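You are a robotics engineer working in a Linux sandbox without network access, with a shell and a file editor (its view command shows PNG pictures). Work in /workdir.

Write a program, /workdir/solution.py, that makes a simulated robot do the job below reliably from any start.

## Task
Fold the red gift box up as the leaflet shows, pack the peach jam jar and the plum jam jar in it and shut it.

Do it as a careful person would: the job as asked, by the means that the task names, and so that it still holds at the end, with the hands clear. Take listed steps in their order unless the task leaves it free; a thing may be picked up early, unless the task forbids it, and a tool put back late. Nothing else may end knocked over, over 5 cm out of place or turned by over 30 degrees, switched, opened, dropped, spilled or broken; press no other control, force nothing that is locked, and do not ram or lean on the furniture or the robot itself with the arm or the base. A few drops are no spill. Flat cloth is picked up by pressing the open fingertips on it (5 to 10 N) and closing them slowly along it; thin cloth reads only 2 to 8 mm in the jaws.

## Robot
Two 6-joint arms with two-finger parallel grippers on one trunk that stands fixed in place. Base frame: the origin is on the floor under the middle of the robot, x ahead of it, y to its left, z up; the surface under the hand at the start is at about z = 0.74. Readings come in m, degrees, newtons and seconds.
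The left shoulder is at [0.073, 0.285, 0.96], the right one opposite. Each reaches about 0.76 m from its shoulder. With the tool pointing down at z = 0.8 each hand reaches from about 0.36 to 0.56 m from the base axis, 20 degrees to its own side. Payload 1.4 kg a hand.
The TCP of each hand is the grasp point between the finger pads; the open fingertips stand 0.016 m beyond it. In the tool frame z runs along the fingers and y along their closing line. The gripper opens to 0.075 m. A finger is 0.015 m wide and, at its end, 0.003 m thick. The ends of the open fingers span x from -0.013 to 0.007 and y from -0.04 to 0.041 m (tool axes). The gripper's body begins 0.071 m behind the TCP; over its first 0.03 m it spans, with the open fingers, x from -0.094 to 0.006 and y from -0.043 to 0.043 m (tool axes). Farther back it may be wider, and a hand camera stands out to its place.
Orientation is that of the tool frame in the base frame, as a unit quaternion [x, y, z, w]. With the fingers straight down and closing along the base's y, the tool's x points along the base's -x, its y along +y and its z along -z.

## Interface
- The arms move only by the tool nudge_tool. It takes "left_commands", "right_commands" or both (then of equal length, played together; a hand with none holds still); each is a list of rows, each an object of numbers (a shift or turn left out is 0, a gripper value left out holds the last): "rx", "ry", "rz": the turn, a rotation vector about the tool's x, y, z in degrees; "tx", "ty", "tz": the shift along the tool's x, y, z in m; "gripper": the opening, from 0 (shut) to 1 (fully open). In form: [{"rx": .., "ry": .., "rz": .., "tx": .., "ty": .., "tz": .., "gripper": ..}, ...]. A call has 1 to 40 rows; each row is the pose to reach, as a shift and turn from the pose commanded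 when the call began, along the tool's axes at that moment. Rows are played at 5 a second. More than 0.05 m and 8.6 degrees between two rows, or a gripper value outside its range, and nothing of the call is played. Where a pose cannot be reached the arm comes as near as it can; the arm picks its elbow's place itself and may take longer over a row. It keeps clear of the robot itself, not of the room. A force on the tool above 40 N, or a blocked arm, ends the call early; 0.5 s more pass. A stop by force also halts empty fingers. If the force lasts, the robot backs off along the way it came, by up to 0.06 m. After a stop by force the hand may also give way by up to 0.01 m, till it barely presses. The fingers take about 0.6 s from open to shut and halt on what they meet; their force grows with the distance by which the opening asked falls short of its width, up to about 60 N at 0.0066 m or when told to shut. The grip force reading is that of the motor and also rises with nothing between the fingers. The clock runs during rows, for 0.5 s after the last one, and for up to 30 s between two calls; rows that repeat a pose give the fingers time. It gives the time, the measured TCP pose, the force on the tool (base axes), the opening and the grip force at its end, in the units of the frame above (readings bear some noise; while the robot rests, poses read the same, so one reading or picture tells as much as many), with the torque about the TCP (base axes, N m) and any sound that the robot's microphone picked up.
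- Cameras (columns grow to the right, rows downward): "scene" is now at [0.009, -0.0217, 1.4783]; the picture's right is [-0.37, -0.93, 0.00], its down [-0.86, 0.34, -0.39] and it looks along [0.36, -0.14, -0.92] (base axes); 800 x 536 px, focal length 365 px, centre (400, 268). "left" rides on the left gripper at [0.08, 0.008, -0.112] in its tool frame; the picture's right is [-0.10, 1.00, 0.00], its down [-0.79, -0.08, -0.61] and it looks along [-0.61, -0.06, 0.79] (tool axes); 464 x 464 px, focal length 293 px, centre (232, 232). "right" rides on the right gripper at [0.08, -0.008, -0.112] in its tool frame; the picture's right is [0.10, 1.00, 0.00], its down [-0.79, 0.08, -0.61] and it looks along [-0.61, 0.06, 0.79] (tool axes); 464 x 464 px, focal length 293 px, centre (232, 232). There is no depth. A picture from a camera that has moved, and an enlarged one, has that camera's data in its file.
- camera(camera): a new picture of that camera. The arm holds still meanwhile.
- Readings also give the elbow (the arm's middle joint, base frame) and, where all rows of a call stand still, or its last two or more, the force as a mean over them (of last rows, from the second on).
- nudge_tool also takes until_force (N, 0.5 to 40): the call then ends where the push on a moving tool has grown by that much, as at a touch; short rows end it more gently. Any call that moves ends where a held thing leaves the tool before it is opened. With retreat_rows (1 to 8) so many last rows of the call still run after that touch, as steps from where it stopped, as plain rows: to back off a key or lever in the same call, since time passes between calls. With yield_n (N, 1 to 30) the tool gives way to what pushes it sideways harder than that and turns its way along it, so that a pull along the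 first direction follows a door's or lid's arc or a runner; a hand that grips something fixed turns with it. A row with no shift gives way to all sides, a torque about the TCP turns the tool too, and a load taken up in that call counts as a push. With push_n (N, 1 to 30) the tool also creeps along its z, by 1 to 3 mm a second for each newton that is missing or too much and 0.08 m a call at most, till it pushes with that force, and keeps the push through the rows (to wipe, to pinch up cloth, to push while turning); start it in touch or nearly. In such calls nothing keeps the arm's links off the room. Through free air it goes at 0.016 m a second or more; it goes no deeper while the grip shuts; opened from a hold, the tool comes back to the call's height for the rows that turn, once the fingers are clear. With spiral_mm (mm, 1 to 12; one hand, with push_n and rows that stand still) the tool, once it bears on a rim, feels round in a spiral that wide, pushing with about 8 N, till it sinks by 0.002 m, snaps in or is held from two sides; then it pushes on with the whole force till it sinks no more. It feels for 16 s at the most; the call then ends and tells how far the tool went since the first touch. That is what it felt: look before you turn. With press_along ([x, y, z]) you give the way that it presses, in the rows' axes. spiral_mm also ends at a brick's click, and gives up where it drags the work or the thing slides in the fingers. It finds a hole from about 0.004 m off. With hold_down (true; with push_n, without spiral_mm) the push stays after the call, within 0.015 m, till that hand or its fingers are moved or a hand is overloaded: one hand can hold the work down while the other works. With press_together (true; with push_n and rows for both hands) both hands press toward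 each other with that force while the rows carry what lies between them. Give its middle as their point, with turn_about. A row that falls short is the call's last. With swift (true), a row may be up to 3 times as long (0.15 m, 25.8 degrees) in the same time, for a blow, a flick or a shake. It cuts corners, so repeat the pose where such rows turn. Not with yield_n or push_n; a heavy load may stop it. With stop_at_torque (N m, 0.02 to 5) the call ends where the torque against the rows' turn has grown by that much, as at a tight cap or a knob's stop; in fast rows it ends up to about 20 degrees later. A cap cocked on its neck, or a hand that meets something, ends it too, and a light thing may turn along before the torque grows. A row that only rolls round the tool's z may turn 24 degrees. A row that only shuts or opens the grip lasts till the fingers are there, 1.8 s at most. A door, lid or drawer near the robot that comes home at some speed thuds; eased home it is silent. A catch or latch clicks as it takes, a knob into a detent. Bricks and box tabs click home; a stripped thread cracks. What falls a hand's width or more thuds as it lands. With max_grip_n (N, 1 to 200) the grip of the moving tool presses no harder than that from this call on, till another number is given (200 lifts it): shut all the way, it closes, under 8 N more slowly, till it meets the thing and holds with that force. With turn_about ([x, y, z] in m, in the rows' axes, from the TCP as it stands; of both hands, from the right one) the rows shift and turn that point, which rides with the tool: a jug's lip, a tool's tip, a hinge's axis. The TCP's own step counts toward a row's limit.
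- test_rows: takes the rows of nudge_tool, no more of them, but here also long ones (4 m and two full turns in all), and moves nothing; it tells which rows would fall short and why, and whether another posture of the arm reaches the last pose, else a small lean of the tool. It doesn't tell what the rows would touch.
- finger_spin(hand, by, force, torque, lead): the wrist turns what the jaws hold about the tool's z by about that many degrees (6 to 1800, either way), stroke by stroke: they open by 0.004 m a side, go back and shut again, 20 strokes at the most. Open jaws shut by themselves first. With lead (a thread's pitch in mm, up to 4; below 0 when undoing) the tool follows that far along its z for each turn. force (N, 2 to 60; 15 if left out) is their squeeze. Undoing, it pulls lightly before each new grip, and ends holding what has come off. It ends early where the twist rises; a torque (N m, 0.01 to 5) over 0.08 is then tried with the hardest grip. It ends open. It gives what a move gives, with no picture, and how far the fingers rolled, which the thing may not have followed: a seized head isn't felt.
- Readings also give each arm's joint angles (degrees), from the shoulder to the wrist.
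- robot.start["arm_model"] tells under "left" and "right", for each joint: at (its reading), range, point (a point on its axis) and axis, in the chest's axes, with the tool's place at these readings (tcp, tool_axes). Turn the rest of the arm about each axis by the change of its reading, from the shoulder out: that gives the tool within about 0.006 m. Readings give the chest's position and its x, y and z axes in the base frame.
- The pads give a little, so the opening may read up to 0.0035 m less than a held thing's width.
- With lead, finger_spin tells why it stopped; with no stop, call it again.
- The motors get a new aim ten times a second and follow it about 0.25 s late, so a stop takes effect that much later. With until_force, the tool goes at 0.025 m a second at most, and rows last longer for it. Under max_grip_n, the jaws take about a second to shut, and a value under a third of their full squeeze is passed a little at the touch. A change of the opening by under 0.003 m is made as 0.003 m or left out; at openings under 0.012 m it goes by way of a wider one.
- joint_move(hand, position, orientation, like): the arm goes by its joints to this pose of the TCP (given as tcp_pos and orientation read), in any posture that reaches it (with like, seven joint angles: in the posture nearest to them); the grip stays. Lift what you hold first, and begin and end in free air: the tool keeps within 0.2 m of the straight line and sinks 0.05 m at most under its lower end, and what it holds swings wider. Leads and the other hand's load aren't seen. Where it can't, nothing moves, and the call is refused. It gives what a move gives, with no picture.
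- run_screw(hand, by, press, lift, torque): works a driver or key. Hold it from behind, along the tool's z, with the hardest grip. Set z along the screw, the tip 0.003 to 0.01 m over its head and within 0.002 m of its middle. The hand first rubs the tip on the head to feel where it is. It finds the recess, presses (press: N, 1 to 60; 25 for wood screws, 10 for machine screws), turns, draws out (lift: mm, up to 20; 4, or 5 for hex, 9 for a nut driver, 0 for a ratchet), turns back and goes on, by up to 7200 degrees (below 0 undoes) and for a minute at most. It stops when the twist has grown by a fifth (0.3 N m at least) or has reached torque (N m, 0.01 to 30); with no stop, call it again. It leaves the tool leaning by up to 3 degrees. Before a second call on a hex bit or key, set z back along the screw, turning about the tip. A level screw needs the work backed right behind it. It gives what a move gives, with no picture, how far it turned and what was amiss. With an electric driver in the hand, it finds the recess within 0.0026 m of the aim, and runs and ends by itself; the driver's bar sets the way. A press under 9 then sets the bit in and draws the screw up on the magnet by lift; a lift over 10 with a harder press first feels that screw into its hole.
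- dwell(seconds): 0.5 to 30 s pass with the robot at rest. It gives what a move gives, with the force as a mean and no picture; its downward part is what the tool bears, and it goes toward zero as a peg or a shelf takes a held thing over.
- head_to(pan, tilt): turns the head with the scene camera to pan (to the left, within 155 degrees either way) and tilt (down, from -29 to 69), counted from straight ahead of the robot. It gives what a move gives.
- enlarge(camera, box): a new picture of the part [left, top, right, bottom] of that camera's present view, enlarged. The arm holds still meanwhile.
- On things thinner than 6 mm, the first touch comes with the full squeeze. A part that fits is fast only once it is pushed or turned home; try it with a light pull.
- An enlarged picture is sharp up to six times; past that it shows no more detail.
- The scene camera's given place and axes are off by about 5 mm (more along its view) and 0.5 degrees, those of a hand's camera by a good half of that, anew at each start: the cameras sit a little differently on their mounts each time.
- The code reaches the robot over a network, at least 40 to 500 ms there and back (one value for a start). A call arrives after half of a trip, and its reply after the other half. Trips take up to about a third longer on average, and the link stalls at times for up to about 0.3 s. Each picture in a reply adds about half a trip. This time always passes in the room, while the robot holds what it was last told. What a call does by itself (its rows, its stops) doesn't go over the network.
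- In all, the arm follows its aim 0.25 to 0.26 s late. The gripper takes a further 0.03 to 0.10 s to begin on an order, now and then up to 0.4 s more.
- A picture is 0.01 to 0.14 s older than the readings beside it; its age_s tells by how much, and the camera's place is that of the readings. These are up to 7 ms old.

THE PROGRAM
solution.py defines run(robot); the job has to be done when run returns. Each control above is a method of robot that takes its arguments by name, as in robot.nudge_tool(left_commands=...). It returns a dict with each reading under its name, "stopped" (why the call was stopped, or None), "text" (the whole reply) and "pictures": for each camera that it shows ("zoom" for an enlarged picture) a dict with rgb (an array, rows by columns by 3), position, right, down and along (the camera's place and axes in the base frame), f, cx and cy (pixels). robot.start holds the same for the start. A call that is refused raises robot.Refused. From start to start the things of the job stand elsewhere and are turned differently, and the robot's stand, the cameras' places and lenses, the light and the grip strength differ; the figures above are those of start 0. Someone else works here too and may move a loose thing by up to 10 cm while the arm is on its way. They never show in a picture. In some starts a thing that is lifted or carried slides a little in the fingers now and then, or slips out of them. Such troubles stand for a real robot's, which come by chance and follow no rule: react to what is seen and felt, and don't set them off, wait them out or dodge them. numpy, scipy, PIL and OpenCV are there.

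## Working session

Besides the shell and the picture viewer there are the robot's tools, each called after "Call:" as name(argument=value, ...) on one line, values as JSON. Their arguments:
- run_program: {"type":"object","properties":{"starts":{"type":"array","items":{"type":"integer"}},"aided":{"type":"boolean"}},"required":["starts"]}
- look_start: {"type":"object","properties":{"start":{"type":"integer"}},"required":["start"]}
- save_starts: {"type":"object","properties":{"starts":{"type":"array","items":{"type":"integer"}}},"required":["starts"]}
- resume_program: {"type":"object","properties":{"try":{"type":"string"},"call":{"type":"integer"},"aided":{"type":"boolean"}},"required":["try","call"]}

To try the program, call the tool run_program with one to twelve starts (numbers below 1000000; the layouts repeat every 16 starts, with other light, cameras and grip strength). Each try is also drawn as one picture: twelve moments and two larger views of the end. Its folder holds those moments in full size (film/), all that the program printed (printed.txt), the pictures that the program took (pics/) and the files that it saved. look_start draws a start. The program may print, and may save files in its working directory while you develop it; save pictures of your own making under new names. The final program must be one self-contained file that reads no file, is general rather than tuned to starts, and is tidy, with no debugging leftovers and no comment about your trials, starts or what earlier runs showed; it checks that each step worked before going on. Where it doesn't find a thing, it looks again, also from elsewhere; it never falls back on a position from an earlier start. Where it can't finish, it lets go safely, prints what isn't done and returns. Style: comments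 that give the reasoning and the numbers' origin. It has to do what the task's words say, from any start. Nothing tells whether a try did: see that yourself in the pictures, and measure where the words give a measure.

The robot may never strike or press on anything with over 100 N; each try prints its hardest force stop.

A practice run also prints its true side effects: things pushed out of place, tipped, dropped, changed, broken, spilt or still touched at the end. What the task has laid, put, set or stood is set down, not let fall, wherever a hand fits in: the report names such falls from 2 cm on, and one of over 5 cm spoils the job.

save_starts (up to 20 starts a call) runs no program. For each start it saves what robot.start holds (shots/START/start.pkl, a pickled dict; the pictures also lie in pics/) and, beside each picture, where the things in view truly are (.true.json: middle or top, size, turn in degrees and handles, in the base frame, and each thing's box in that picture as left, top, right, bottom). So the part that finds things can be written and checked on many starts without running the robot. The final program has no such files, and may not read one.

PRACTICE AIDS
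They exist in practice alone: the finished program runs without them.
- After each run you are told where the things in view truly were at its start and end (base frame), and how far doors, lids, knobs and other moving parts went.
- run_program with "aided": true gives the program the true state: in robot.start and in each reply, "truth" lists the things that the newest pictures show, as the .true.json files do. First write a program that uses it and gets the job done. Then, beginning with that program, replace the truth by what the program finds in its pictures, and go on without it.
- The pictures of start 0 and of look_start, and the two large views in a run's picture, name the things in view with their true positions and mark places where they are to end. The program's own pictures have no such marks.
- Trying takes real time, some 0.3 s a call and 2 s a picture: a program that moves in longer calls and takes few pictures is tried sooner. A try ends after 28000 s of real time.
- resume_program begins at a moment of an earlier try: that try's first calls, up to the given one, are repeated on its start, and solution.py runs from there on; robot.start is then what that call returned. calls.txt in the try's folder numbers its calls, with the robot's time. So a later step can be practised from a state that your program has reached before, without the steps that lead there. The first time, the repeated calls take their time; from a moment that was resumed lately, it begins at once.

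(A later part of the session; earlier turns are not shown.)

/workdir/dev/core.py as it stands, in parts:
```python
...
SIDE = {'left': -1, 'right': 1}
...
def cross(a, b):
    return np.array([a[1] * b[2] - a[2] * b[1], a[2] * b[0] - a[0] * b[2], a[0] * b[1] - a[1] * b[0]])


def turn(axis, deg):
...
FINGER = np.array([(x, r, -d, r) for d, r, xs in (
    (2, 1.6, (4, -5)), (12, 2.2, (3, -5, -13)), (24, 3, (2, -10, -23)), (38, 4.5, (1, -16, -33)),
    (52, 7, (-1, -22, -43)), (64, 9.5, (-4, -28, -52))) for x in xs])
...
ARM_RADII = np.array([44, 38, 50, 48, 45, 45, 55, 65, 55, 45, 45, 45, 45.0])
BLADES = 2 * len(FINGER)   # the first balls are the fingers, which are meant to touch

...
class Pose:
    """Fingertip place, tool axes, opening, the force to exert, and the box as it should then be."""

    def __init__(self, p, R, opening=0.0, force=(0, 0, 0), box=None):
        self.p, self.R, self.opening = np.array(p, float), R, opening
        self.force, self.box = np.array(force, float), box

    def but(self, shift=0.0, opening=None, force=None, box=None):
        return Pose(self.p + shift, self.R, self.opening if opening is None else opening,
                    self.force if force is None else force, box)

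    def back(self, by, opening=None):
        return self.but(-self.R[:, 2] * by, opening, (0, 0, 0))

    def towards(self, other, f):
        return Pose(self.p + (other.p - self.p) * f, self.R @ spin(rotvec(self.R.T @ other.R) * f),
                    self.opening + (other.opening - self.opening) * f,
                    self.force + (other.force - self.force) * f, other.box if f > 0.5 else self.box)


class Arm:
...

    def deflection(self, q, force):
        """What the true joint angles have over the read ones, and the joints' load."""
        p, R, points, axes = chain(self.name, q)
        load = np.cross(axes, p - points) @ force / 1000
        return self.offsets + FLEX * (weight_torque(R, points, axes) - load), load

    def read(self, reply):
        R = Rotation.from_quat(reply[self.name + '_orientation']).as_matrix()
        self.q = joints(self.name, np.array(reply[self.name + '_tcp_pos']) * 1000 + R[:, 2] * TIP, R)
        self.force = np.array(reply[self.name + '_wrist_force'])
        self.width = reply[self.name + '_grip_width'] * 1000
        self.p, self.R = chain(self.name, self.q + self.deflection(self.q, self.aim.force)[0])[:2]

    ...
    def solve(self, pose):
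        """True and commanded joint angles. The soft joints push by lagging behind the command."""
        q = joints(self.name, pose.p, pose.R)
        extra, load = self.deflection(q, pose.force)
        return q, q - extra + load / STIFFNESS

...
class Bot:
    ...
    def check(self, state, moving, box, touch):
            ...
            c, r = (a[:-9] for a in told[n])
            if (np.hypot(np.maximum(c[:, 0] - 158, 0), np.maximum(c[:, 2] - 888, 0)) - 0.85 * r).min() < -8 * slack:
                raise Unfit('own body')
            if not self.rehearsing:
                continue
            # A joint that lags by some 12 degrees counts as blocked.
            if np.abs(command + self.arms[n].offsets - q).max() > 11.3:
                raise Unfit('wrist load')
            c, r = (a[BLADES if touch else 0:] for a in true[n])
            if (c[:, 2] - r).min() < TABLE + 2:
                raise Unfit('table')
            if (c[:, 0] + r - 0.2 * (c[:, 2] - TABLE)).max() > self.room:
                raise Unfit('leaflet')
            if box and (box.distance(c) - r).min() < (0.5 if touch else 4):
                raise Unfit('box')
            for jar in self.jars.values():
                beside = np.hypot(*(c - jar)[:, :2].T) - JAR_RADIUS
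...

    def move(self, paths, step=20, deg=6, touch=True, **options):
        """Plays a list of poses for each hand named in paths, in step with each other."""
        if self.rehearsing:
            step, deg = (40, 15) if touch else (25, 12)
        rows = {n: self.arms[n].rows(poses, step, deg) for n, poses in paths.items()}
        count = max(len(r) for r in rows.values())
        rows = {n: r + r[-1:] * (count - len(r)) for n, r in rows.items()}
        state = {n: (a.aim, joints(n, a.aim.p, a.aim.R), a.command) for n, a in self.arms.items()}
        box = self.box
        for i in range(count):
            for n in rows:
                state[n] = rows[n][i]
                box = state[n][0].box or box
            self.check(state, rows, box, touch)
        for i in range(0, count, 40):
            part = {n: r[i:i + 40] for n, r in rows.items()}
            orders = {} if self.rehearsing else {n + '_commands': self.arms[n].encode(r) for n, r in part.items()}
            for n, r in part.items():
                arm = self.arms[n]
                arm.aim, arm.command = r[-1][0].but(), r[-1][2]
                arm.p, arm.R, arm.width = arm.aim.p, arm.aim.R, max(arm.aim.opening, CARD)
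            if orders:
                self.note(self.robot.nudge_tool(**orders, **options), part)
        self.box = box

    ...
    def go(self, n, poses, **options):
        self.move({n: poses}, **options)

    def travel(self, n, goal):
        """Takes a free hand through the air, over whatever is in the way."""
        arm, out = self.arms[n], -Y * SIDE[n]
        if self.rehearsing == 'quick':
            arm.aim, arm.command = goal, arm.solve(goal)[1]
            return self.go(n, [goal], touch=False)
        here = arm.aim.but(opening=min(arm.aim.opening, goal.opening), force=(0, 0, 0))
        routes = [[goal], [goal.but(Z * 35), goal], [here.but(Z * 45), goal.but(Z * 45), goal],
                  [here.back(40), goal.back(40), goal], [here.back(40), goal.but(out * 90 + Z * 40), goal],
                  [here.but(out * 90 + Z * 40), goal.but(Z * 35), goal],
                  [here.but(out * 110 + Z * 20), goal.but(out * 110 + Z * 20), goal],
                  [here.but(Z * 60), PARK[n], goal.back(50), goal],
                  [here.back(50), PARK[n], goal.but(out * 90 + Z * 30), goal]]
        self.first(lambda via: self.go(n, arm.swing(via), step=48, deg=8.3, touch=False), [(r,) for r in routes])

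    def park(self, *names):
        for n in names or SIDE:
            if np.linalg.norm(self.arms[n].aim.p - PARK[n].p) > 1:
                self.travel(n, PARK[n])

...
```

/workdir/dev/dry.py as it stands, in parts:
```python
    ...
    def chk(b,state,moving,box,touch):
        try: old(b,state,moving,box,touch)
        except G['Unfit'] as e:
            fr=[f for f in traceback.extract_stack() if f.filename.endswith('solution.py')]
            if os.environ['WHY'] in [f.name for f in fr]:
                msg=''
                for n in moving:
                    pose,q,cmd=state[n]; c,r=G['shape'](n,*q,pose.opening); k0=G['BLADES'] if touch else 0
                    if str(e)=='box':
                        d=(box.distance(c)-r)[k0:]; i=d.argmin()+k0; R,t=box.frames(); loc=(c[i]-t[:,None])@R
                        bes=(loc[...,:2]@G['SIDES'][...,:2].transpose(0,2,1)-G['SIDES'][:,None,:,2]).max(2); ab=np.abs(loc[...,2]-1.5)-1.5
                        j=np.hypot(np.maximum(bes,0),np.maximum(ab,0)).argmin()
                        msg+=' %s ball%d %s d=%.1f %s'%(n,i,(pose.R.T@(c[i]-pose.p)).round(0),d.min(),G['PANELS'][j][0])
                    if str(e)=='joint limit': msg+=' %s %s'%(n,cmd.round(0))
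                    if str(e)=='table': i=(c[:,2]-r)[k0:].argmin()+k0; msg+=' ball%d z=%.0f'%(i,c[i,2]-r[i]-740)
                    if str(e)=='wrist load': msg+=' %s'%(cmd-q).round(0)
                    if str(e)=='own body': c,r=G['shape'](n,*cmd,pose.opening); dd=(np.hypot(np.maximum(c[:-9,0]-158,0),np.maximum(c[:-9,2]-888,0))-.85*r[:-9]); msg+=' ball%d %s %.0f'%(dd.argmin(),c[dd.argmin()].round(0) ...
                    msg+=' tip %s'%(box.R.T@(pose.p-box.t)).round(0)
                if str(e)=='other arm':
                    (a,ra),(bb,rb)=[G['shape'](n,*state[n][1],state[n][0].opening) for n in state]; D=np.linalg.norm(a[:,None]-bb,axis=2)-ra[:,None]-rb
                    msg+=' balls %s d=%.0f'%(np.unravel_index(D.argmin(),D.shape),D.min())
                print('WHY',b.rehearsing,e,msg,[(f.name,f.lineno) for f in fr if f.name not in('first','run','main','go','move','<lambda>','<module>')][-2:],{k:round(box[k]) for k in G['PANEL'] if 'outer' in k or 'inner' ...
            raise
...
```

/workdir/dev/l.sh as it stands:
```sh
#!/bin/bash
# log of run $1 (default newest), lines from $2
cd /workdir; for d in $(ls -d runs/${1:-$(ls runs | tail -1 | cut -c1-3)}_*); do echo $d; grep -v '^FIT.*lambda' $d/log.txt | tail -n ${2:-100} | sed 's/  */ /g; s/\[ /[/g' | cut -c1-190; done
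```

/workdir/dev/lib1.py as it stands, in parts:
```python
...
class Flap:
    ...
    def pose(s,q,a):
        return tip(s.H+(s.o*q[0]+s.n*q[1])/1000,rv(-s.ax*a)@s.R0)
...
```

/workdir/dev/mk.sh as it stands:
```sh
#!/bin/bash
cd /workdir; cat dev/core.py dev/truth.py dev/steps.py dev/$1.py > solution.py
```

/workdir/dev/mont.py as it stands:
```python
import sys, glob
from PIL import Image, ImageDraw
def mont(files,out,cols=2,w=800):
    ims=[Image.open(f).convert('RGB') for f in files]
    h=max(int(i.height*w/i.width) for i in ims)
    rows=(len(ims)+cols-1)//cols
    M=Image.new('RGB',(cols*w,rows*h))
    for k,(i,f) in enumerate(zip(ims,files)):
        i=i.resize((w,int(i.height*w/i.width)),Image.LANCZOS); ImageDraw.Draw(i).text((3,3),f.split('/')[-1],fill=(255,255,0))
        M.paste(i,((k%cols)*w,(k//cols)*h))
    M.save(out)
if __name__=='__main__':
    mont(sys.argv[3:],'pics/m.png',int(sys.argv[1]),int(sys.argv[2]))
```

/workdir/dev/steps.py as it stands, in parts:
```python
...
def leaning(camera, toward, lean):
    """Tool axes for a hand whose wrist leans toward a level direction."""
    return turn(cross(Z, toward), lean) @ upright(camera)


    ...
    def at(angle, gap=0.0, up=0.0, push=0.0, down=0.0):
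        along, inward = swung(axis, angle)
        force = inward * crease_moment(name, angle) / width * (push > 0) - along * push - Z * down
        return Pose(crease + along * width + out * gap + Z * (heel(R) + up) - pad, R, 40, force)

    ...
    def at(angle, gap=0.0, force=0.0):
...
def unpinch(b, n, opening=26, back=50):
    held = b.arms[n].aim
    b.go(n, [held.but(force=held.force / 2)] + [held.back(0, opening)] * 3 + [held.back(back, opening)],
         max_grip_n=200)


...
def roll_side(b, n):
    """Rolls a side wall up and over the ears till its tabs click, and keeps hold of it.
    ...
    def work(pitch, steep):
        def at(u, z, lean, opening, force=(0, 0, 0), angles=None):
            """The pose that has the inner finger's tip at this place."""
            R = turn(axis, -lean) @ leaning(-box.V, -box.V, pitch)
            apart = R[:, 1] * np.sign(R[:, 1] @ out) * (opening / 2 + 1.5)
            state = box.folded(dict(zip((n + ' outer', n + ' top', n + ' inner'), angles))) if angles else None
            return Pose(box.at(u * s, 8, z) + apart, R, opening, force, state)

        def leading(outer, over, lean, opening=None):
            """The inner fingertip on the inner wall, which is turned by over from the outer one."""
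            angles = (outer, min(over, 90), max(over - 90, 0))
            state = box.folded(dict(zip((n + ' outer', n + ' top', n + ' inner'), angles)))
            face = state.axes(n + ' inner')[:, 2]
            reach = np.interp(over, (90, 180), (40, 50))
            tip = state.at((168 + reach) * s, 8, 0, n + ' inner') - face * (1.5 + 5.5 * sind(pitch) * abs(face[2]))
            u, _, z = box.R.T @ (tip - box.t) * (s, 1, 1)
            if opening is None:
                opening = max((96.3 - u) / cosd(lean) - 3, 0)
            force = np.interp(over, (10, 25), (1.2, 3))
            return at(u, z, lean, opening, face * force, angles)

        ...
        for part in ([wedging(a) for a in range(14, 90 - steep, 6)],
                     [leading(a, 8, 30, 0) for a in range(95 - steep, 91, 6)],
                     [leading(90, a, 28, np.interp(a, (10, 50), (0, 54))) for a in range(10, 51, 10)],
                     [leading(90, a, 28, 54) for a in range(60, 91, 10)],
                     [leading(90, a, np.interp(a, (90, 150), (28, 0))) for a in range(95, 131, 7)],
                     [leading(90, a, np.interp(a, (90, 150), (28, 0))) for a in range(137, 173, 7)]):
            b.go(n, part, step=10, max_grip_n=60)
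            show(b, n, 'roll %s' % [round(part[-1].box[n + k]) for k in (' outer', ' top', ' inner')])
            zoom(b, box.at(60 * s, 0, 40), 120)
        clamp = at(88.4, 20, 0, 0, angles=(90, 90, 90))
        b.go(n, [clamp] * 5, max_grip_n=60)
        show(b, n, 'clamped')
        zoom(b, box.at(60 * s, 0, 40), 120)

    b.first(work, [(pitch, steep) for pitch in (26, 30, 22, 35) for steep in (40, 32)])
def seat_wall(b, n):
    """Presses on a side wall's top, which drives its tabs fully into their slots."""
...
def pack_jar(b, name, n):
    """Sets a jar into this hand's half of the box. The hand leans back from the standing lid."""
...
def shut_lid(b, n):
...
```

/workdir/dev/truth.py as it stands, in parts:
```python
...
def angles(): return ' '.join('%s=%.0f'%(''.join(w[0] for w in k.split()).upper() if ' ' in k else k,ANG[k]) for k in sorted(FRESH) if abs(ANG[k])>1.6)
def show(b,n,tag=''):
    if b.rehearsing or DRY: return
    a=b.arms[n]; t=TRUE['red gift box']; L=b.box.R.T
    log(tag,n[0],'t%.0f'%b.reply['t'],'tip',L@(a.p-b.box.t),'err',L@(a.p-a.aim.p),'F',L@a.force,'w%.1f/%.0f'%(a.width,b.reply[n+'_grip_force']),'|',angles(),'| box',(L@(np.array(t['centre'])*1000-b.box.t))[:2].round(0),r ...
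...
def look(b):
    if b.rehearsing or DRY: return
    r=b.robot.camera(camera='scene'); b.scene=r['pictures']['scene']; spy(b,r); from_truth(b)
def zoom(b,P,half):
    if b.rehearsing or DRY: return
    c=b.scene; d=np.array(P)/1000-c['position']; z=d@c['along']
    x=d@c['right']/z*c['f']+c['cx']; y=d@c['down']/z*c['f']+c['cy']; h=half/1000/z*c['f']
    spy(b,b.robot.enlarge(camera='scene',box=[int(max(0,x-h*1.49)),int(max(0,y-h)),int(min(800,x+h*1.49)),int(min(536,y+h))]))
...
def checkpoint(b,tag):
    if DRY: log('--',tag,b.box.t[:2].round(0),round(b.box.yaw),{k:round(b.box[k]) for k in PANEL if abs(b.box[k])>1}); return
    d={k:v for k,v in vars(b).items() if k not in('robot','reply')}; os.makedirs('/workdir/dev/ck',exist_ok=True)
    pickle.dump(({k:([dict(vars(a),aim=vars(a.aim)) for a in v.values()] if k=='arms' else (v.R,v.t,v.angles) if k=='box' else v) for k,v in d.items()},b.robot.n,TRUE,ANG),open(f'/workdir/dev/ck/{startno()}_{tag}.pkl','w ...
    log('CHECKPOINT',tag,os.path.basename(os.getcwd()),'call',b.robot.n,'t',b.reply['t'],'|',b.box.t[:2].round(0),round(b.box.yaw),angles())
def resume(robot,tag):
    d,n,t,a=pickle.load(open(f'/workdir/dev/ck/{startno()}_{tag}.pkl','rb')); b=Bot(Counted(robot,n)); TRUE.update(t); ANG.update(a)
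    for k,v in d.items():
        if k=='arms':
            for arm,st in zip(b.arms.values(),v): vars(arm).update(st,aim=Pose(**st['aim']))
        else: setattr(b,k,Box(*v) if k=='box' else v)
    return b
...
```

Call:
resume_program(try="051_start2", call=186, aided=true)

```text
start 2: the program ran to its end; ended at 562 s after 36 calls; force stops 0; side effects: none; picture: runs/052_start2/film.png
truly, at the start (base frame, m): red gift box middle [0.408, -0.059, 0.741], turned -94.0 degrees; peach jam jar middle [0.488, 0.273, 0.761], turned -65.0 degrees; red gift box inside top [0.412, -0.059, 0.743], turned -94.0 degrees; plum jam jar middle [0.243, -0.339, 0.761], turned -74.0 degrees; red gift box right front ear middle [0.312, -0.168, 0.741], turned to -0.0 degrees (shut 90.0, open 0.0); red gift box right wall top middle [0.397, -0.223, 0.741], turned to 0.0 degrees (shut 90.0, open 0.0); red gift box right inner wall middle [0.395, -0.26, 0.741], turned to 0.0 degrees (shut 90.0, open 0.0); red gift box right outer wall middle [0.4, -0.186, 0.741], turned to -0.0 degrees (shut 90.0, open 0.0); red gift box right back ear middle [0.489, -0.179, 0.741], turned to 0.0 degrees (shut 90.0, open 0.0); red gift box front wall middle [0.318, -0.053, 0.741], turned to 0.0 degrees (shut 90.0, open 0.0); red gift box back wall middle [0.498, -0.064, 0.741], turned to -0.0 degrees (shut 90.0, open 0.0); red gift box right lid wing middle [0.58, -0.177, 0.741], turned to 0.0 degrees (shut 90.0, open 0.0); red gift box left front ear middle [0.326, 0.062, 0.741], turned to -0.0 degrees (shut 90.0, open 0.0); red gift box lid middle [0.587, -0.07, 0.741], turned to -0.0 degrees (shut 90.0, open 0.0); red gift box left outer wall middle [0.416, 0.069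, 0.741], turned to -0.0 degrees (shut 90.0, open 0.0); red gift box left back ear middle [0.504, 0.051, 0.741], turned to 0.0 degrees (shut 90.0, open 0.0)
truly, at the end (base frame, m): red gift box middle [0.395, 0.006, 0.741], turned -88.0 degrees; peach jam jar middle [0.387, 0.044, 0.764], turned -93.0 degrees; red gift box inside top [0.399, 0.006, 0.743], turned -88.0 degrees; plum jam jar middle [0.392, -0.03, 0.764], turned -41.0 degrees; red gift box left wall top middle [0.389, 0.152, 0.788], turned to 43.1 degrees (shut 90.0, open 0.0); red gift box left inner wall middle [0.39, 0.127, 0.813], turned to 56.7 degrees (shut 90.0, open 0.0); red gift box left lid wing middle [0.456, 0.116, 0.864], turned to 0.1 degrees (shut 90.0, open 0.0); red gift box left outer wall middle [0.39, 0.126, 0.763], turned to 39.5 degrees (shut 90.0, open 0.0); red gift box right lid wing middle [0.465, -0.099, 0.864], turned to 0.1 degrees (shut 90.0, open 0.0); red gift box left front ear middle [0.359, 0.095, 0.775], turned to 87.9 degrees (shut 90.0, open 0.0); red gift box right wall top middle [0.399, -0.084, 0.81], turned to 80.5 degrees (shut 90.0, open 0.0); red gift box right front ear middle [0.366, -0.085, 0.775], turned to 89.5 degrees (shut 90.0, open 0.0); red gift box right outer wall middle [0.399, -0.088, 0.776], turned to 89.6 degrees (shut 90.0, open 0.0); red gift box left back ear middle [0.425, 0.096, 0.776], turned to 93.1 degrees (shut 90.0, open 0.0)
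truly, parts that move: red gift box right front ear turns from 90 (shut) to 0 (open) degrees: -0 at the start, -0 to 89.6 on the way, 89.5 at the end; red gift box right wall top turns from 90 (shut) to 0 (open) degrees: 0 at the start, 0 to 80.5 on the way, 80.5 at the end; red gift box right inner wall turns from 90 (shut) to 0 (open) degrees: 0 at the start, 0 to 107.7 on the way, 98.9 at the end; red gift box right outer wall turns from 90 (shut) to 0 (open) degrees: -0 at the start, -0 to 90 on the way, 89.6 at the end; red gift box right back ear turns from 90 (shut) to 0 (open) degrees: 0 at the start, 0 to 89.8 on the way, 89.5 at the end; red gift box front wall turns from 90 (shut) to 0 (open) degrees: 0 at the start, 0 to 88 on the way, 88 at the end; red gift box back wall turns from 90 (shut) to 0 (open) degrees: -0 at the start, -0 to 87.9 on the way, 86.3 at the end; red gift box right lid wing turns from 90 (shut) to 0 (open) degrees: 0 at the start, 0 to 0.1 on the way, 0.1 at the end
```

```bash
cd /workdir; dev/l.sh 052 100;  python3 dev/mont.py 4 400 runs/052_start2/pics/*zoom.png
```

```text
runs/052_start2
off l t479 tip [-90.3 -24.1 87.5] err [-0.4 1.2 -0.8] F [0.3 1.3 -0.4] w29.6/0 | back=82 front=85 LBE=88 LFE=88 LI=60 LO=56 LT=46 RFE=90 RI=108 RO=90 RT=73 | box [1. 2.] -1 0
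off r t485 tip [90.2 -33.4 86.5] err [-0.4 1.1 -1.8] F [-0.6 1. 0.3] w29.6/0 | back=82 front=85 LBE=88 LFE=88 LI=60 LO=50 RFE=90 RI=107 RO=90 RT=72 | box [1. 3.] -1 0
FIT seat_wall.work [15, 8] 
brace l t496 tip [-85. -7.5 75.5] err [3.5 2.5 2.7] F [-0.1 -0.6 11.8] w0.0/44 | back=83 front=85 LBE=91 LFE=88 LI=68 LO=48 LT=50 RI=106 RT=73 | box [0. 0.] 0 0
FIT seat_wall.work [15, 8] 
 TEXT ['heard: click, click']
brace r t508 tip [87.7 -10.5 74.2] err [-0.8 -0.5 1.4] F [-0.4 0.4 12.1] w0.0/43 | back=83 front=86 LBE=93 LFE=88 RBE=90 RFE=90 RI=99 RO=90 RT=80 | box [0. 0.] 0 0
CHECKPOINT walls 052_start2 call 202 t 513.1 | [396. 7.] -88 LBE=93 LFE=88 LI=60 LO=48 LT=46 RFE=90 RO=90 RT=80
FIT pack_jar.carry [26, -30] 
jar l t520 tip [-446.5 -49.3 15.3] err [-1.5 1.2 0.3] F [0.5 -0.2 1.7] w52.7/27 | front=88 LBE=93 LFE=88 LI=60 LO=48 LT=46 RFE=90 RO=90 RT=80 | box [0. 0.] 0 0
beside l t524 tip [-187.4 -33.8 25.8] err [-2.4 -3.8 -2.2] F [0.4 -1.6 -1.1] w52.7/27 | back=86 front=88 LBE=93 LFE=88 LI=60 LO=48 LT=46 RFE=90 RI=99 | box [0. 0.] 0 0
above l t527 tip [-39.3 -4.3 96.6] err [-4.3 -4.3 -3.4] F [-1.1 -0.2 -2.5] w52.7/27 | back=86 front=88 LBE=93 LFE=88 LI=60 LO=50 LT=46 RI=99 RT=80 | box [0. 0.] 0 0
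down l t530 tip [-36.9 -2.5 19.7] err [-1.9 -2.5 2.7] F [-0.8 -1.1 4.2] w52.7/27 | back=86 front=88 LBE=93 LFE=88 LI=59 LO=40 LT=45 RFE=90 RI=99 RO=90 RT=80 | box [0. 0.] 0 0
out l t532 tip [-36.4 -14.4 84.8] err [-1.4 0.6 -3.2] F [0. 0.4 0.2] w62.6/0 | back=86 front=88 LBE=93 LFE=88 LI=57 LO=39 LT=43 RFE=90 RI=99 RT=80 | box [0. 0.] 0 0
FIT pack_jar.carry [26, -30] 
jar r t544 tip [455.4 -82.2 14.6] err [0.9 -0.3 -0.4] F [-0.2 0.5 0.1] w52.7/26 | LBE=93 LFE=88 LI=57 LO=39 LT=43 RBE=90 RFE=90 RI=99 RO=90 RT=80 | box [0. 0.] 0 0
beside r t548 tip [186.6 -35.2 24.5] err [1.6 -5.2 -3.5] F [-0.1 -1.1 -1.3] w52.7/27 | back=86 front=88 LBE=93 LFE=88 RBE=90 RFE=90 RI=99 RO=90 RT=80 | box [0. 0.] 0 0
above r t551 tip [38.4 -6.2 95.4] err [3.4 -6.2 -4.6] F [1. -1.5 -2.5] w52.7/27 | back=86 front=88 LBE=93 LFE=88 RBE=90 RFE=90 RI=99 RO=90 RT=80 | box [0. 0.] 0 0
down r t554 tip [37.7 -4.9 18.4] err [2.7 -4.9 1.4] F [0.7 -1.2 3.7] w52.7/27 | back=86 front=88 LBE=93 LFE=88 LO=39 RBE=90 RFE=90 RI=99 RO=90 RT=80 | box [0. 0.] 0 0
out r t556 tip [37.7 -15.7 83.9] err [2.7 -0.7 -4.1] F [-0.2 1.2 -0.5] w62.9/0 | back=86 front=88 LBE=93 LFE=88 RBE=90 RFE=90 RI=99 RO=90 RT=80 | box [1. -1.] 0 0
CHECKPOINT packed 052_start2 call 221 t 561.5 | [395. 6.] -88 LBE=93 LFE=88 LI=57 LO=40 LT=43 RFE=90 RO=90 RT=80
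ERROR Unfit('box') [('run', 552), ('main', 1109), ('shut_lid', 1098)]
```

View /workdir/pics/m.png

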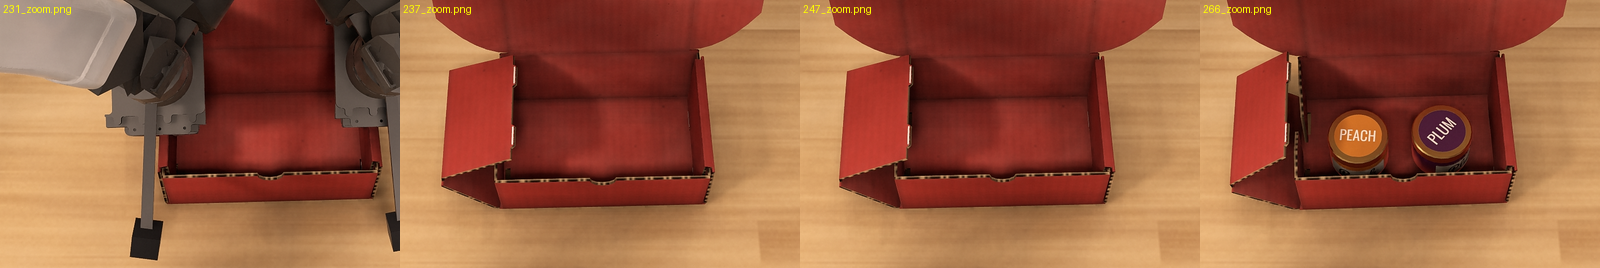

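```bash
cd /workdir && export OMP_NUM_THREADS=1
python3 - <<'E'
s=open('dev/core.py').read()
s=s.replace('''    """Fingertip place, tool axes, opening, the force to exert, and the box as it should then be."""

    def __init__(self, p, R, opening=0.0, force=(0, 0, 0), box=None):
        self.p, self.R, self.opening = np.array(p, float), R, opening
        self.force, self.box = np.array(force, float), box

    def but(self, shift=0.0, opening=None, force=None, box=None):
        return Pose(self.p + shift, self.R, self.opening if opening is None else opening,
                    self.force if force is None else force, box)
''','''    """Fingertip place, tool axes, opening, the force to exert, and the box as it should then be.

    The force acts at the fingertips, or behind them by lever.
    """

    def __init__(self, p, R, opening=0.0, force=(0, 0, 0), box=None, lever=0.0):
        self.p, self.R, self.opening = np.array(p, float), R, opening
        self.force, self.box, self.lever = np.array(force, float), box, lever

    def but(self, shift=0.0, opening=None, force=None, box=None, lever=None):
        return Pose(self.p + shift, self.R, self.opening if opening is None else opening,
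                    self.force if force is None else force, box, self.lever if lever is None else lever)
''')
s=s.replace("other.box if f > 0.5 else self.box)","other.box if f > 0.5 else self.box,\n                    other.lever)")
s=s.replace('''    def deflection(self, q, force):''','''    def deflection(self, q, pose):''').replace("np.cross(axes, p - points) @ force / 1000","np.cross(axes, p - R[:, 2] * pose.lever - points) @ pose.force / 1000")
s=s.replace("self.deflection(self.q, self.aim.force)","self.deflection(self.q, self.aim)").replace("self.deflection(q, pose.force)","self.deflection(q, pose)")
open('dev/core.py','w').write(s)
s=open('dev/steps.py').read()
s=s.replace('''        def at(u, z, lean, opening, force=(0, 0, 0), angles=None):
            """The pose that has the inner finger's tip at this place."""
            R = turn(axis, -lean) @ leaning(-box.V, -box.V, pitch)''','''        def at(u, z, lean, opening, force=(0, 0, 0), angles=None):
            """The pose that has the inner finger's tip at this place."""
            late = np.interp(sum(angles[1:]), (40, 130), (0, 1)) if angles else 0
            R = turn(axis, -lean) @ leaning(-box.V, -box.V, pitch + (45 - pitch) * late)''')
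s=s.replace("return Pose(box.at(u * s, 8, z) + apart","return Pose(box.at(u * s, 8 + 26 * late, z) + apart")
s=s.replace("reach = np.interp(over, (90, 180), (40, 50))","reach = 42")
s=s.replace('''        clamp = at(88.4, 20, 0, 0, angles=(90, 90, 90))
        b.go(n, [clamp] * 5, max_grip_n=60)
        show(b, n, 'clamped')
        zoom(b, box.at(60 * s, 0, 40), 120)
''','''        clamp = at(88.4, 28, 0, 0, angles=(90, 90, 90))
        b.go(n, [clamp] * 5, max_grip_n=60)
        show(b, n, 'clamped')
        b.go(n, [clamp] * 4, max_grip_n=6)
        show(b, n, 'loose')
        press = box.V * 0.25 - Z
        for z, f, lever in ((6, 5, 20), (12, 6, 20), (14, 12, 70), (15, 18, 80), (16, 24, 80)):
            b.go(n, [clamp.but(-Z * z, force=press * f, lever=lever)] * 3)
            show(b, n, 'press %d' % f)
        zoom(b, box.at(60 * s, 0, 40), 120)
        b.go(n, [clamp.but(-Z * 12, lever=0)] * 2 + [clamp.but(-Z * 8, 14)] * 3)
        b.go(n, [clamp.but(-Z * 8)] * 4, max_grip_n=60)
        show(b, n, 'held')
''')
s=s.replace("""            zoom(b, box.at(60 * s, 0, 40), 120)
        clamp""","        clamp")
open('dev/steps.py','w').write(s)
E
cat > dev/m3.py <<'E'


def main(robot):
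    b = resume(robot,'side1b')
    roll_side(b,'left'); checkpoint(b,'side2')
    for n in SIDE: unpinch(b,n,30,80); show(b,n,'off'); b.park(n)
    look(b); zoom(b,b.box.at(0,0,40),120)
    seat_wall(b,'right')
    look(b); zoom(b,b.box.at(0,0,40),120); checkpoint(b,'walls')
    pack_jar(b,'peach','left'); look(b); pack_jar(b,'plum','right'); look(b); zoom(b,b.box.at(0,0,40),120); checkpoint(b,'packed')
    shut_lid(b,'right'); look(b); zoom(b,b.box.at(0,0,40),120); checkpoint(b,'shut')
E
dev/mk.sh m3; WHY=roll_side python3 dev/dry.py 2 | cut -c1-200 | tail -29
```

```text
WHY quick box  left ball35 [ -8. -10. -84.] d=-2.0 left top tip [-90.  34.  16.] [('roll_side', 970), ('work', 963)] {'back': 82, 'lid': -1, 'left outer': 90, 'left inner': 90, 'right outer': 90, 'rig
WHY quick box  left ball35 [ -8. -10. -84.] d=-2.0 left top tip [-90.  34.  16.] [('roll_side', 970), ('work', 963)] {'back': 82, 'lid': -1, 'left outer': 90, 'left inner': 90, 'right outer': 90, 'rig
WHY quick box  left ball35 [ -8. -10. -84.] d=-2.0 left top tip [-90.  34.  16.] [('roll_side', 970), ('work', 963)] {'back': 82, 'lid': -1, 'left outer': 90, 'left inner': 90, 'right outer': 90, 'rig
WHY quick box  left ball35 [ -8. -10. -84.] d=-2.0 left top tip [-90.  34.  16.] [('roll_side', 970), ('work', 963)] {'back': 82, 'lid': -1, 'left outer': 90, 'left inner': 90, 'right outer': 90, 'rig
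WHY quick box  left ball35 [ -8. -10. -84.] d=-2.0 left top tip [-90.  34.  16.] [('roll_side', 970), ('work', 963)] {'back': 82, 'lid': -1, 'left outer': 90, 'left inner': 90, 'right outer': 90, 'rig
WHY quick box  left ball35 [ -8. -10. -84.] d=-2.0 left top tip [-90.  34.  16.] [('roll_side', 970), ('work', 963)] {'back': 82, 'lid': -1, 'left outer': 90, 'left inner': 90, 'right outer': 90, 'rig
WHY quick box  left ball35 [ -8. -10. -84.] d=-2.0 left top tip [-90.  34.  16.] [('roll_side', 970), ('work', 963)] {'back': 82, 'lid': -1, 'left outer': 90, 'left inner': 90, 'right outer': 90, 'rig
WHY quick box  left ball35 [ -8. -10. -84.] d=-2.0 left top tip [-90.  34.  16.] [('roll_side', 970), ('work', 963)] {'back': 82, 'lid': -1, 'left outer': 90, 'left inner': 90, 'right outer': 90, 'rig
Error Unfit('box') ['run', 'main', 'roll_side'] 385
    no {'roll_side.work:box': 8}

rows 0 calls 0 sim~ 0.0 cpu 0
```

```bash
cd /workdir && export OMP_NUM_THREADS=1 && python3 - <<'E'
s=open('dev/core.py').read()
s=s.replace("BLADES = 2 * len(FINGER)   # the first balls are the fingers, which are meant to touch","# How many of the balls, from the first on, may touch things: none, the fingers, or the palm too.\nNOTHING, BLADES, PALM = 0, 2 * len(FINGER), 2 * len(FINGER) + 16")
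s=s.replace("a[BLADES if touch else 0:]","a[touch:]").replace("touch=True","touch=BLADES").replace("touch=False","touch=NOTHING")
open('dev/core.py','w').write(s)
s=open('dev/steps.py').read()
s=s.replace("lever=lever)] * 3)","lever=lever)] * 3, touch=PALM)").replace("[clamp.but(-Z * 8, 14)] * 3)","[clamp.but(-Z * 8, 14)] * 3, touch=PALM)")
open('dev/steps.py','w').write(s)
s=open('dev/dry.py').read()
s=s.replace("k0=G['BLADES'] if touch else 0","k0=touch")
open('dev/dry.py','w').write(s)
E
dev/mk.sh m3; WHY=roll_side python3 dev/dry.py 2 | cut -c1-200 | tail -29
```

```text
FIT roll_side.work [26, 40] 
-- side2 [393.   8.] -87 {'front': 86, 'back': 82, 'lid': -1, 'left front ear': 88, 'left back ear': 88, 'left outer': 90, 'left top': 90, 'left inner': 90, 'right front 
FIT seat_wall.work [15, 8] 
-- walls [393.   8.] -87 {'front': 86, 'back': 82, 'lid': -1, 'left front ear': 88, 'left back ear': 88, 'left outer': 90, 'left top': 90, 'left inner': 90, 'right front 
    no {'pack_jar.carry:own body': 1}
FIT pack_jar.carry [26, -30] 
    no {'pack_jar.carry:own body': 1}
FIT pack_jar.carry [26, -30] 
-- packed [393.   8.] -87 {'front': 86, 'back': 82, 'lid': -1, 'left front ear': 88, 'left back ear': 88, 'left outer': 90, 'left top': 90, 'left inner': 90, 'right front
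FIT shut_lid.hold [26] 
    no {'shut_lid.first_wing:box': 1}
FIT shut_lid.first_wing [30, -1] 
FIT shut_lid.second_wing [30, 1] 
FIT shut_lid.tuck [15, 1] 
-- shut [393.   8.] -87 {'front': 86, 'back': 82, 'lid': 90, 'tuck': 90, 'left front ear': 88, 'left back ear': 88, 'left outer': 90, 'left top': 90, 'left inner': 90, 'l

rows 705 calls 75 sim~ 208.5 cpu 3
```

Call:
resume_program(try="049_start2", call=168, aided=true)

```text
start 2: the program ran to its end; ended at 575 s after 56 calls; force stops 0; side effects: jam box left side is still touched; jam box left inner is still touched; picture: runs/053_start2/film.png
truly, at the start (base frame, m): red gift box middle [0.408, -0.059, 0.741], turned -94.0 degrees; peach jam jar middle [0.488, 0.273, 0.761], turned -65.0 degrees; red gift box inside top [0.412, -0.059, 0.743], turned -94.0 degrees; plum jam jar middle [0.243, -0.339, 0.761], turned -74.0 degrees; red gift box right front ear middle [0.312, -0.168, 0.741], turned to -0.0 degrees (shut 90.0, open 0.0); red gift box right wall top middle [0.397, -0.223, 0.741], turned to 0.0 degrees (shut 90.0, open 0.0); red gift box right inner wall middle [0.395, -0.26, 0.741], turned to 0.0 degrees (shut 90.0, open 0.0); red gift box right outer wall middle [0.4, -0.186, 0.741], turned to -0.0 degrees (shut 90.0, open 0.0); red gift box right back ear middle [0.489, -0.179, 0.741], turned to 0.0 degrees (shut 90.0, open 0.0); red gift box front wall middle [0.318, -0.053, 0.741], turned to 0.0 degrees (shut 90.0, open 0.0); red gift box back wall middle [0.498, -0.064, 0.741], turned to -0.0 degrees (shut 90.0, open 0.0); red gift box right lid wing middle [0.58, -0.177, 0.741], turned to 0.0 degrees (shut 90.0, open 0.0); red gift box left front ear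 middle [0.326, 0.062, 0.741], turned to -0.0 degrees (shut 90.0, open 0.0); red gift box lid middle [0.587, -0.07, 0.741], turned to -0.0 degrees (shut 90.0, open 0.0); red gift box left outer wall middle [0.416, 0.069, 0.741], turned to -0.0 degrees (shut 90.0, open 0.0); red gift box left back ear middle [0.504, 0.051, 0.741], turned to 0.0 degrees (shut 90.0, open 0.0)
truly, at the end (base frame, m): red gift box middle [0.407, 0.005, 0.741], turned -91.0 degrees; peach jam jar middle [0.401, 0.043, 0.764], turned -96.0 degrees; red gift box inside top [0.411, 0.005, 0.743], turned -91.0 degrees; plum jam jar middle [0.404, -0.03, 0.764], turned -45.0 degrees; red gift box left front ear middle [0.376, 0.095, 0.774], turned to 89.5 degrees (shut 90.0, open 0.0); red gift box left inner wall middle [0.408, 0.092, 0.777], turned to 99.4 degrees (shut 90.0, open 0.0); red gift box left outer wall middle [0.408, 0.098, 0.776], turned to 89.7 degrees (shut 90.0, open 0.0); red gift box left wall top middle [0.408, 0.095, 0.81], turned to 80.9 degrees (shut 90.0, open 0.0); red gift box left back ear middle [0.44, 0.095, 0.774], turned to 89.5 degrees (shut 90.0, open 0.0); red gift box front wall middle [0.35, 0.006, 0.775], turned to 89.3 degrees (shut 90.0, open 0.0); red gift box left lid wing middle [0.468, 0.112, 0.864], turned to 0.1 degrees (shut 90.0, open 0.0); red gift box back wall middle [0.464, 0.004, 0.776], turned to 89.2 degrees (shut 90.0, open 0.0); red gift box lid middle [0.467, 0.004, 0.864], turned to -1.3 degrees (shut 90.0, open 0.0); red gift box right inner wall middle [0.406, -0.081, 0.777], turned to 98.3 degrees (shut 90.0, open 0.0); red gift box right front ear middle [0.375, -0.085, 0.774], turned to 89.5 degrees (shut 90.0, open 0.0); red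 gift box right wall top middle [0.406, -0.085, 0.81], turned to 81.0 degrees (shut 90.0, open 0.0)
truly, parts that move: red gift box right front ear turns from 90 (shut) to 0 (open) degrees: -0 at the start, -0 to 89.6 on the way, 89.5 at the end; red gift box right wall top turns from 90 (shut) to 0 (open) degrees: 0 at the start, 0 to 81 on the way, 81 at the end; red gift box right inner wall turns from 90 (shut) to 0 (open) degrees: 0 at the start, 0 to 107.9 on the way, 98.3 at the end; red gift box right outer wall turns from 90 (shut) to 0 (open) degrees: -0 at the start, -0 to 90 on the way, 89.7 at the end; red gift box right back ear turns from 90 (shut) to 0 (open) degrees: 0 at the start, 0 to 89.5 on the way, 89.5 at the end; red gift box front wall turns from 90 (shut) to 0 (open) degrees: 0 at the start, 0 to 89.3 on the way, 89.3 at the end; red gift box back wall turns from 90 (shut) to 0 (open) degrees: -0 at the start, -0 to 89.2 on the way, 89.2 at the end; red gift box right lid wing turns from 90 (shut) to 0 (open) degrees: 0 at the start, -1 to 0.1 on the way, -1 at the end
```

```bash
cd /workdir; dev/l.sh 053 100 | sed 's/LFE=[0-9]* //; s/RFE=[0-9]* //; s/[LR]BE=[0-9]* //g';  python3 dev/mont.py 4 400 runs/053_start2/pics/*zoom.png
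```

```text
runs/053_start2
FIT roll_side.work [26, 40] 
under l t459 tip [-223.1 8.8 -25.3] err [-4.1 0.8 -1.6] F [-1.2 -1.1 -1.3] w0.0/38 | back=82 front=86 RI=108 RO=90 RT=73 | box [1. 1.] -1 5
level l t460 tip [-224. 8.7 5. ] err [-4.3 0.7 -1.3] F [-1. -0.7 -1. ] w0.0/38 | back=82 front=86 LI=3 LO=6 LT=3 RI=107 RO=90 RT=73 | box [1. 2.] -1 1
roll [44, 0, 0] l t463 tip [-182.8 10.2 76. ] err [0.5 2.2 1. ] F [-2. 0. 0.5] w0.0/38 | back=82 front=86 LI=13 LO=31 LT=14 RI=108 RO=90 RT=73 | box [1. 2.] -1 0
roll [85, 8, 0] l t466 tip [-100.1 7.6 118.2] err [1. -0.4 0.9] F [-2. -0.5 -0.6] w0.0/38 | back=82 front=86 LI=6 LO=83 LT=7 RI=107 RO=90 RT=73 | box [1. 2.] -1 0
roll [90, 50, 0] l t469 tip [-76.9 9.2 95.9] err [7.4 -1.7 4.8] F [-0.8 1.1 2.4] w54.1/0 | back=82 front=85 LI=14 LO=90 LT=35 RI=108 RO=90 RT=72 | box [1. 2.] -1 0
roll [90, 90, 0] l t471 tip [-61.4 30.1 85. ] err [8.4 7.7 23.5] F [-5.8 -7.9 16.6] w53.7/0 | back=82 front=85 LI=11 LO=92 LT=49 RI=108 RO=90 RT=72 | box [8. 14.] -6 0
roll [90, 90, 40] l t473 tip [-76.4 36.6 43.8] err [-2.6 2.6 1.2] F [0.6 -0.5 2.6] w43.2/1 | back=82 front=85 LI=64 LO=90 LT=82 RI=107 RO=90 RT=73 | box [9. 17.] -7 0
roll [90, 90, 82] l t474 tip [-80.4 36.2 36.3] err [6.5 2.2 7.8] F [0.9 -3.1 4.3] w17.3/7 | back=83 front=85 LI=91 LO=89 LT=78 RI=108 RO=90 RT=73 | box [6. 16.] -6 0
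clamped l t476 tip [-83.6 34.7 35.9] err [6.3 0.7 7.9] F [-1.6 -2.8 5.1] w9.2/56 | back=83 front=85 LI=110 LO=90 LT=70 RI=107 RO=90 RT=73 | box [7. 16.] -6 0
loose l t478 tip [-83.8 34.9 35.7] err [6.1 0.9 7.7] F [-1.4 -4.4 5. ] w9.9/8 | back=82 front=85 LI=110 LO=90 LT=70 RI=107 RO=90 RT=73 | box [7. 16.] -6 0
press 5 l t479 tip [-82.3 36.9 33.9] err [7.6 2.9 11.9] F [-1.1 -3.8 9.7] w10.2/7 | back=82 front=85 LI=108 LO=90 LT=72 RI=107 RO=90 RT=73 | box [7. 16.] -6 0
press 6 l t481 tip [-81.5 38.8 29.6] err [8.4 4.8 13.6] F [-1.5 -3.4 10.5] w10.5/8 | back=82 front=85 LI=108 LO=90 LT=72 RI=107 RO=90 RT=73 | box [7. 16.] -6 0
press 12 l t482 tip [-80.8 40.9 24.4] err [9.1 6.9 10.4] F [1.2 -2.8 12. ] w10.9/4 | back=83 front=85 LI=104 LO=90 LT=76 RI=107 RO=90 RT=73 | box [7. 16.] -6 0
press 18 l t483 tip [-79.7 41.9 24.7] err [10.2 7.9 11.7] F [1.8 -3.2 17.6] w10.9/4 | back=83 front=85 LI=100 LO=90 LT=80 RI=107 RO=90 RT=73 | box [7. 16.] -6 0
 TEXT ['heard: click, click']
press 24 l t485 tip [-79.4 41.7 23.4] err [10.5 7.7 11.4] F [0.4 -6.5 26.1] w10.9/5 | back=83 front=85 LI=99 LO=90 LT=81 RI=107 RO=90 RT=73 | box [7. 16.] -6 0
held l t489 tip [-84. 34. 21.] err [5.9 -0. 1. ] F [0.4 -1. 0.1] w8.8/56 | back=85 front=86 LI=99 LO=90 LT=82 RI=107 RO=90 RT=73 | box [6. 14.] -5 0
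CHECKPOINT side2 053_start2 call 188 t 489.3 | [393. 8.] -87 back=85 front=86 LI=99 LO=90 LT=82 RI=107 RO=90 RT=73
off l t492 tip [-89.3 -22.2 75.5] err [0.6 0.3 -1.1] F [2.1 1.2 -1.2] w29.9/0 | back=85 front=86 LI=99 LO=90 LT=81 RI=107 RO=90 RT=73 | box [6. 14.] -5 0
off r t499 tip [90.9 -37.6 89.7] err [0.3 -1.3 -2.2] F [-0.7 0.6 -1. ] w29.6/0 | back=86 front=87 LI=99 LO=90 LT=81 RI=105 RO=90 RT=74 | box [5. 13.] -4 0
FIT seat_wall.work [15, 8] 
 TEXT ['heard: click, click']
brace r t510 tip [89.2 -9.5 73.8] err [0.7 0.5 1. ] F [-0. 0.4 13.9] w0.0/43 | back=88 front=89 LI=99 LT=81 lid=-2 RI=98 RO=90 RT=81 | box [0. 0.] 0 0
CHECKPOINT walls 053_start2 call 200 t 515.1 | [408. 3.] -90 LI=99 LO=90 LT=81 RI=98 RO=90 RT=81
FIT pack_jar.carry [26, -30] 
jar l t522 tip [-447.2 -78. 16.6] err [-0.2 -0. 1.6] F [-1. -1.1 -0.2] w53.0/27 | front=89 LI=99 LO=90 LT=81 RI=98 RO=90 RT=81 | box [0. 0.] 0 0
beside l t526 tip [-185.9 -36. 26.4] err [-0.9 -6. -1.6] F [-0.1 -1. -0.9] w53.0/27 | back=89 front=89 LI=99 LO=90 LT=81 RI=98 | box [0. 0.] 0 0
above l t529 tip [-37.8 -4.6 96.2] err [-2.8 -4.6 -3.8] F [-1.9 -0.7 -2. ] w53.0/27 | back=89 front=89 LI=99 LO=90 LT=81 RI=98 RT=81 | box [0. 0.] 0 0
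down l t532 tip [-36.9 -3.2 20.4] err [-1.9 -3.2 3.4] F [-1.2 -1.6 7. ] w53.0/27 | back=89 front=89 LI=99 LO=90 LT=81 RI=98 RO=90 RT=81 | box [0. 0.] 0 0
out l t534 tip [-37.5 -15.6 83.7] err [-2.5 -0.6 -4.3] F [-0.1 0.4 -0.5] w62.9/0 | back=89 front=89 LI=99 LO=90 LT=81 RI=98 RT=81 | box [-3. -1.] -1 0
FIT pack_jar.carry [26, -30] 
jar r t546 tip [457. -70.3 15.2] err [-0.3 -1.2 0.2] F [-0.6 0.8 1.1] w53.0/26 | LI=99 LO=90 LT=81 RI=98 RO=90 RT=81 | box [0. 0.] 0 0
beside r t550 tip [185.7 -35.1 25.9] err [0.7 -5.1 -2.1] F [1.7 -1.2 -1. ] w53.0/27 | back=89 front=89 LI=99 LT=81 RI=98 RO=90 RT=81 | box [0. 0.] 0 0
above r t553 tip [38.1 -4.2 95. ] err [3.1 -4.2 -5. ] F [0.9 -1.3 -1.7] w53.0/27 | back=89 front=89 LI=99 LT=81 RI=98 RO=90 RT=81 | box [0. 0.] 0 0
down r t556 tip [36.8 -3.8 18.2] err [1.8 -3.8 1.2] F [1. -0.4 3.4] w53.0/27 | back=89 front=89 LI=99 LO=90 LT=81 RI=98 RO=90 RT=81 | box [0. 0.] 0 0
out r t558 tip [37. -16.8 84.6] err [2. -1.8 -3.4] F [0.2 -0.2 -0.6] w62.9/0 | back=89 front=89 LI=99 LT=81 RI=98 RO=90 RT=81 | box [1. 0.] 0 0
CHECKPOINT packed 053_start2 call 219 t 562.9 | [407. 5.] -91 LI=99 LO=90 LT=81 RI=98 RO=90 RT=81
FIT shut_lid.hold [26] 
pinched l t571 tip [-90.5 -21.1 34.9] err [-0.5 -1.1 1.7] F [-0.3 -1.4 0.3] w8.8/47 | back=89 front=89 LI=99 LO=90 LT=81 RI=98 RT=81 | box [0. 0.] 0 0
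ERROR Unfit('box') [('run', 557), ('main', 1124), ('shut_lid', 1113)]
```

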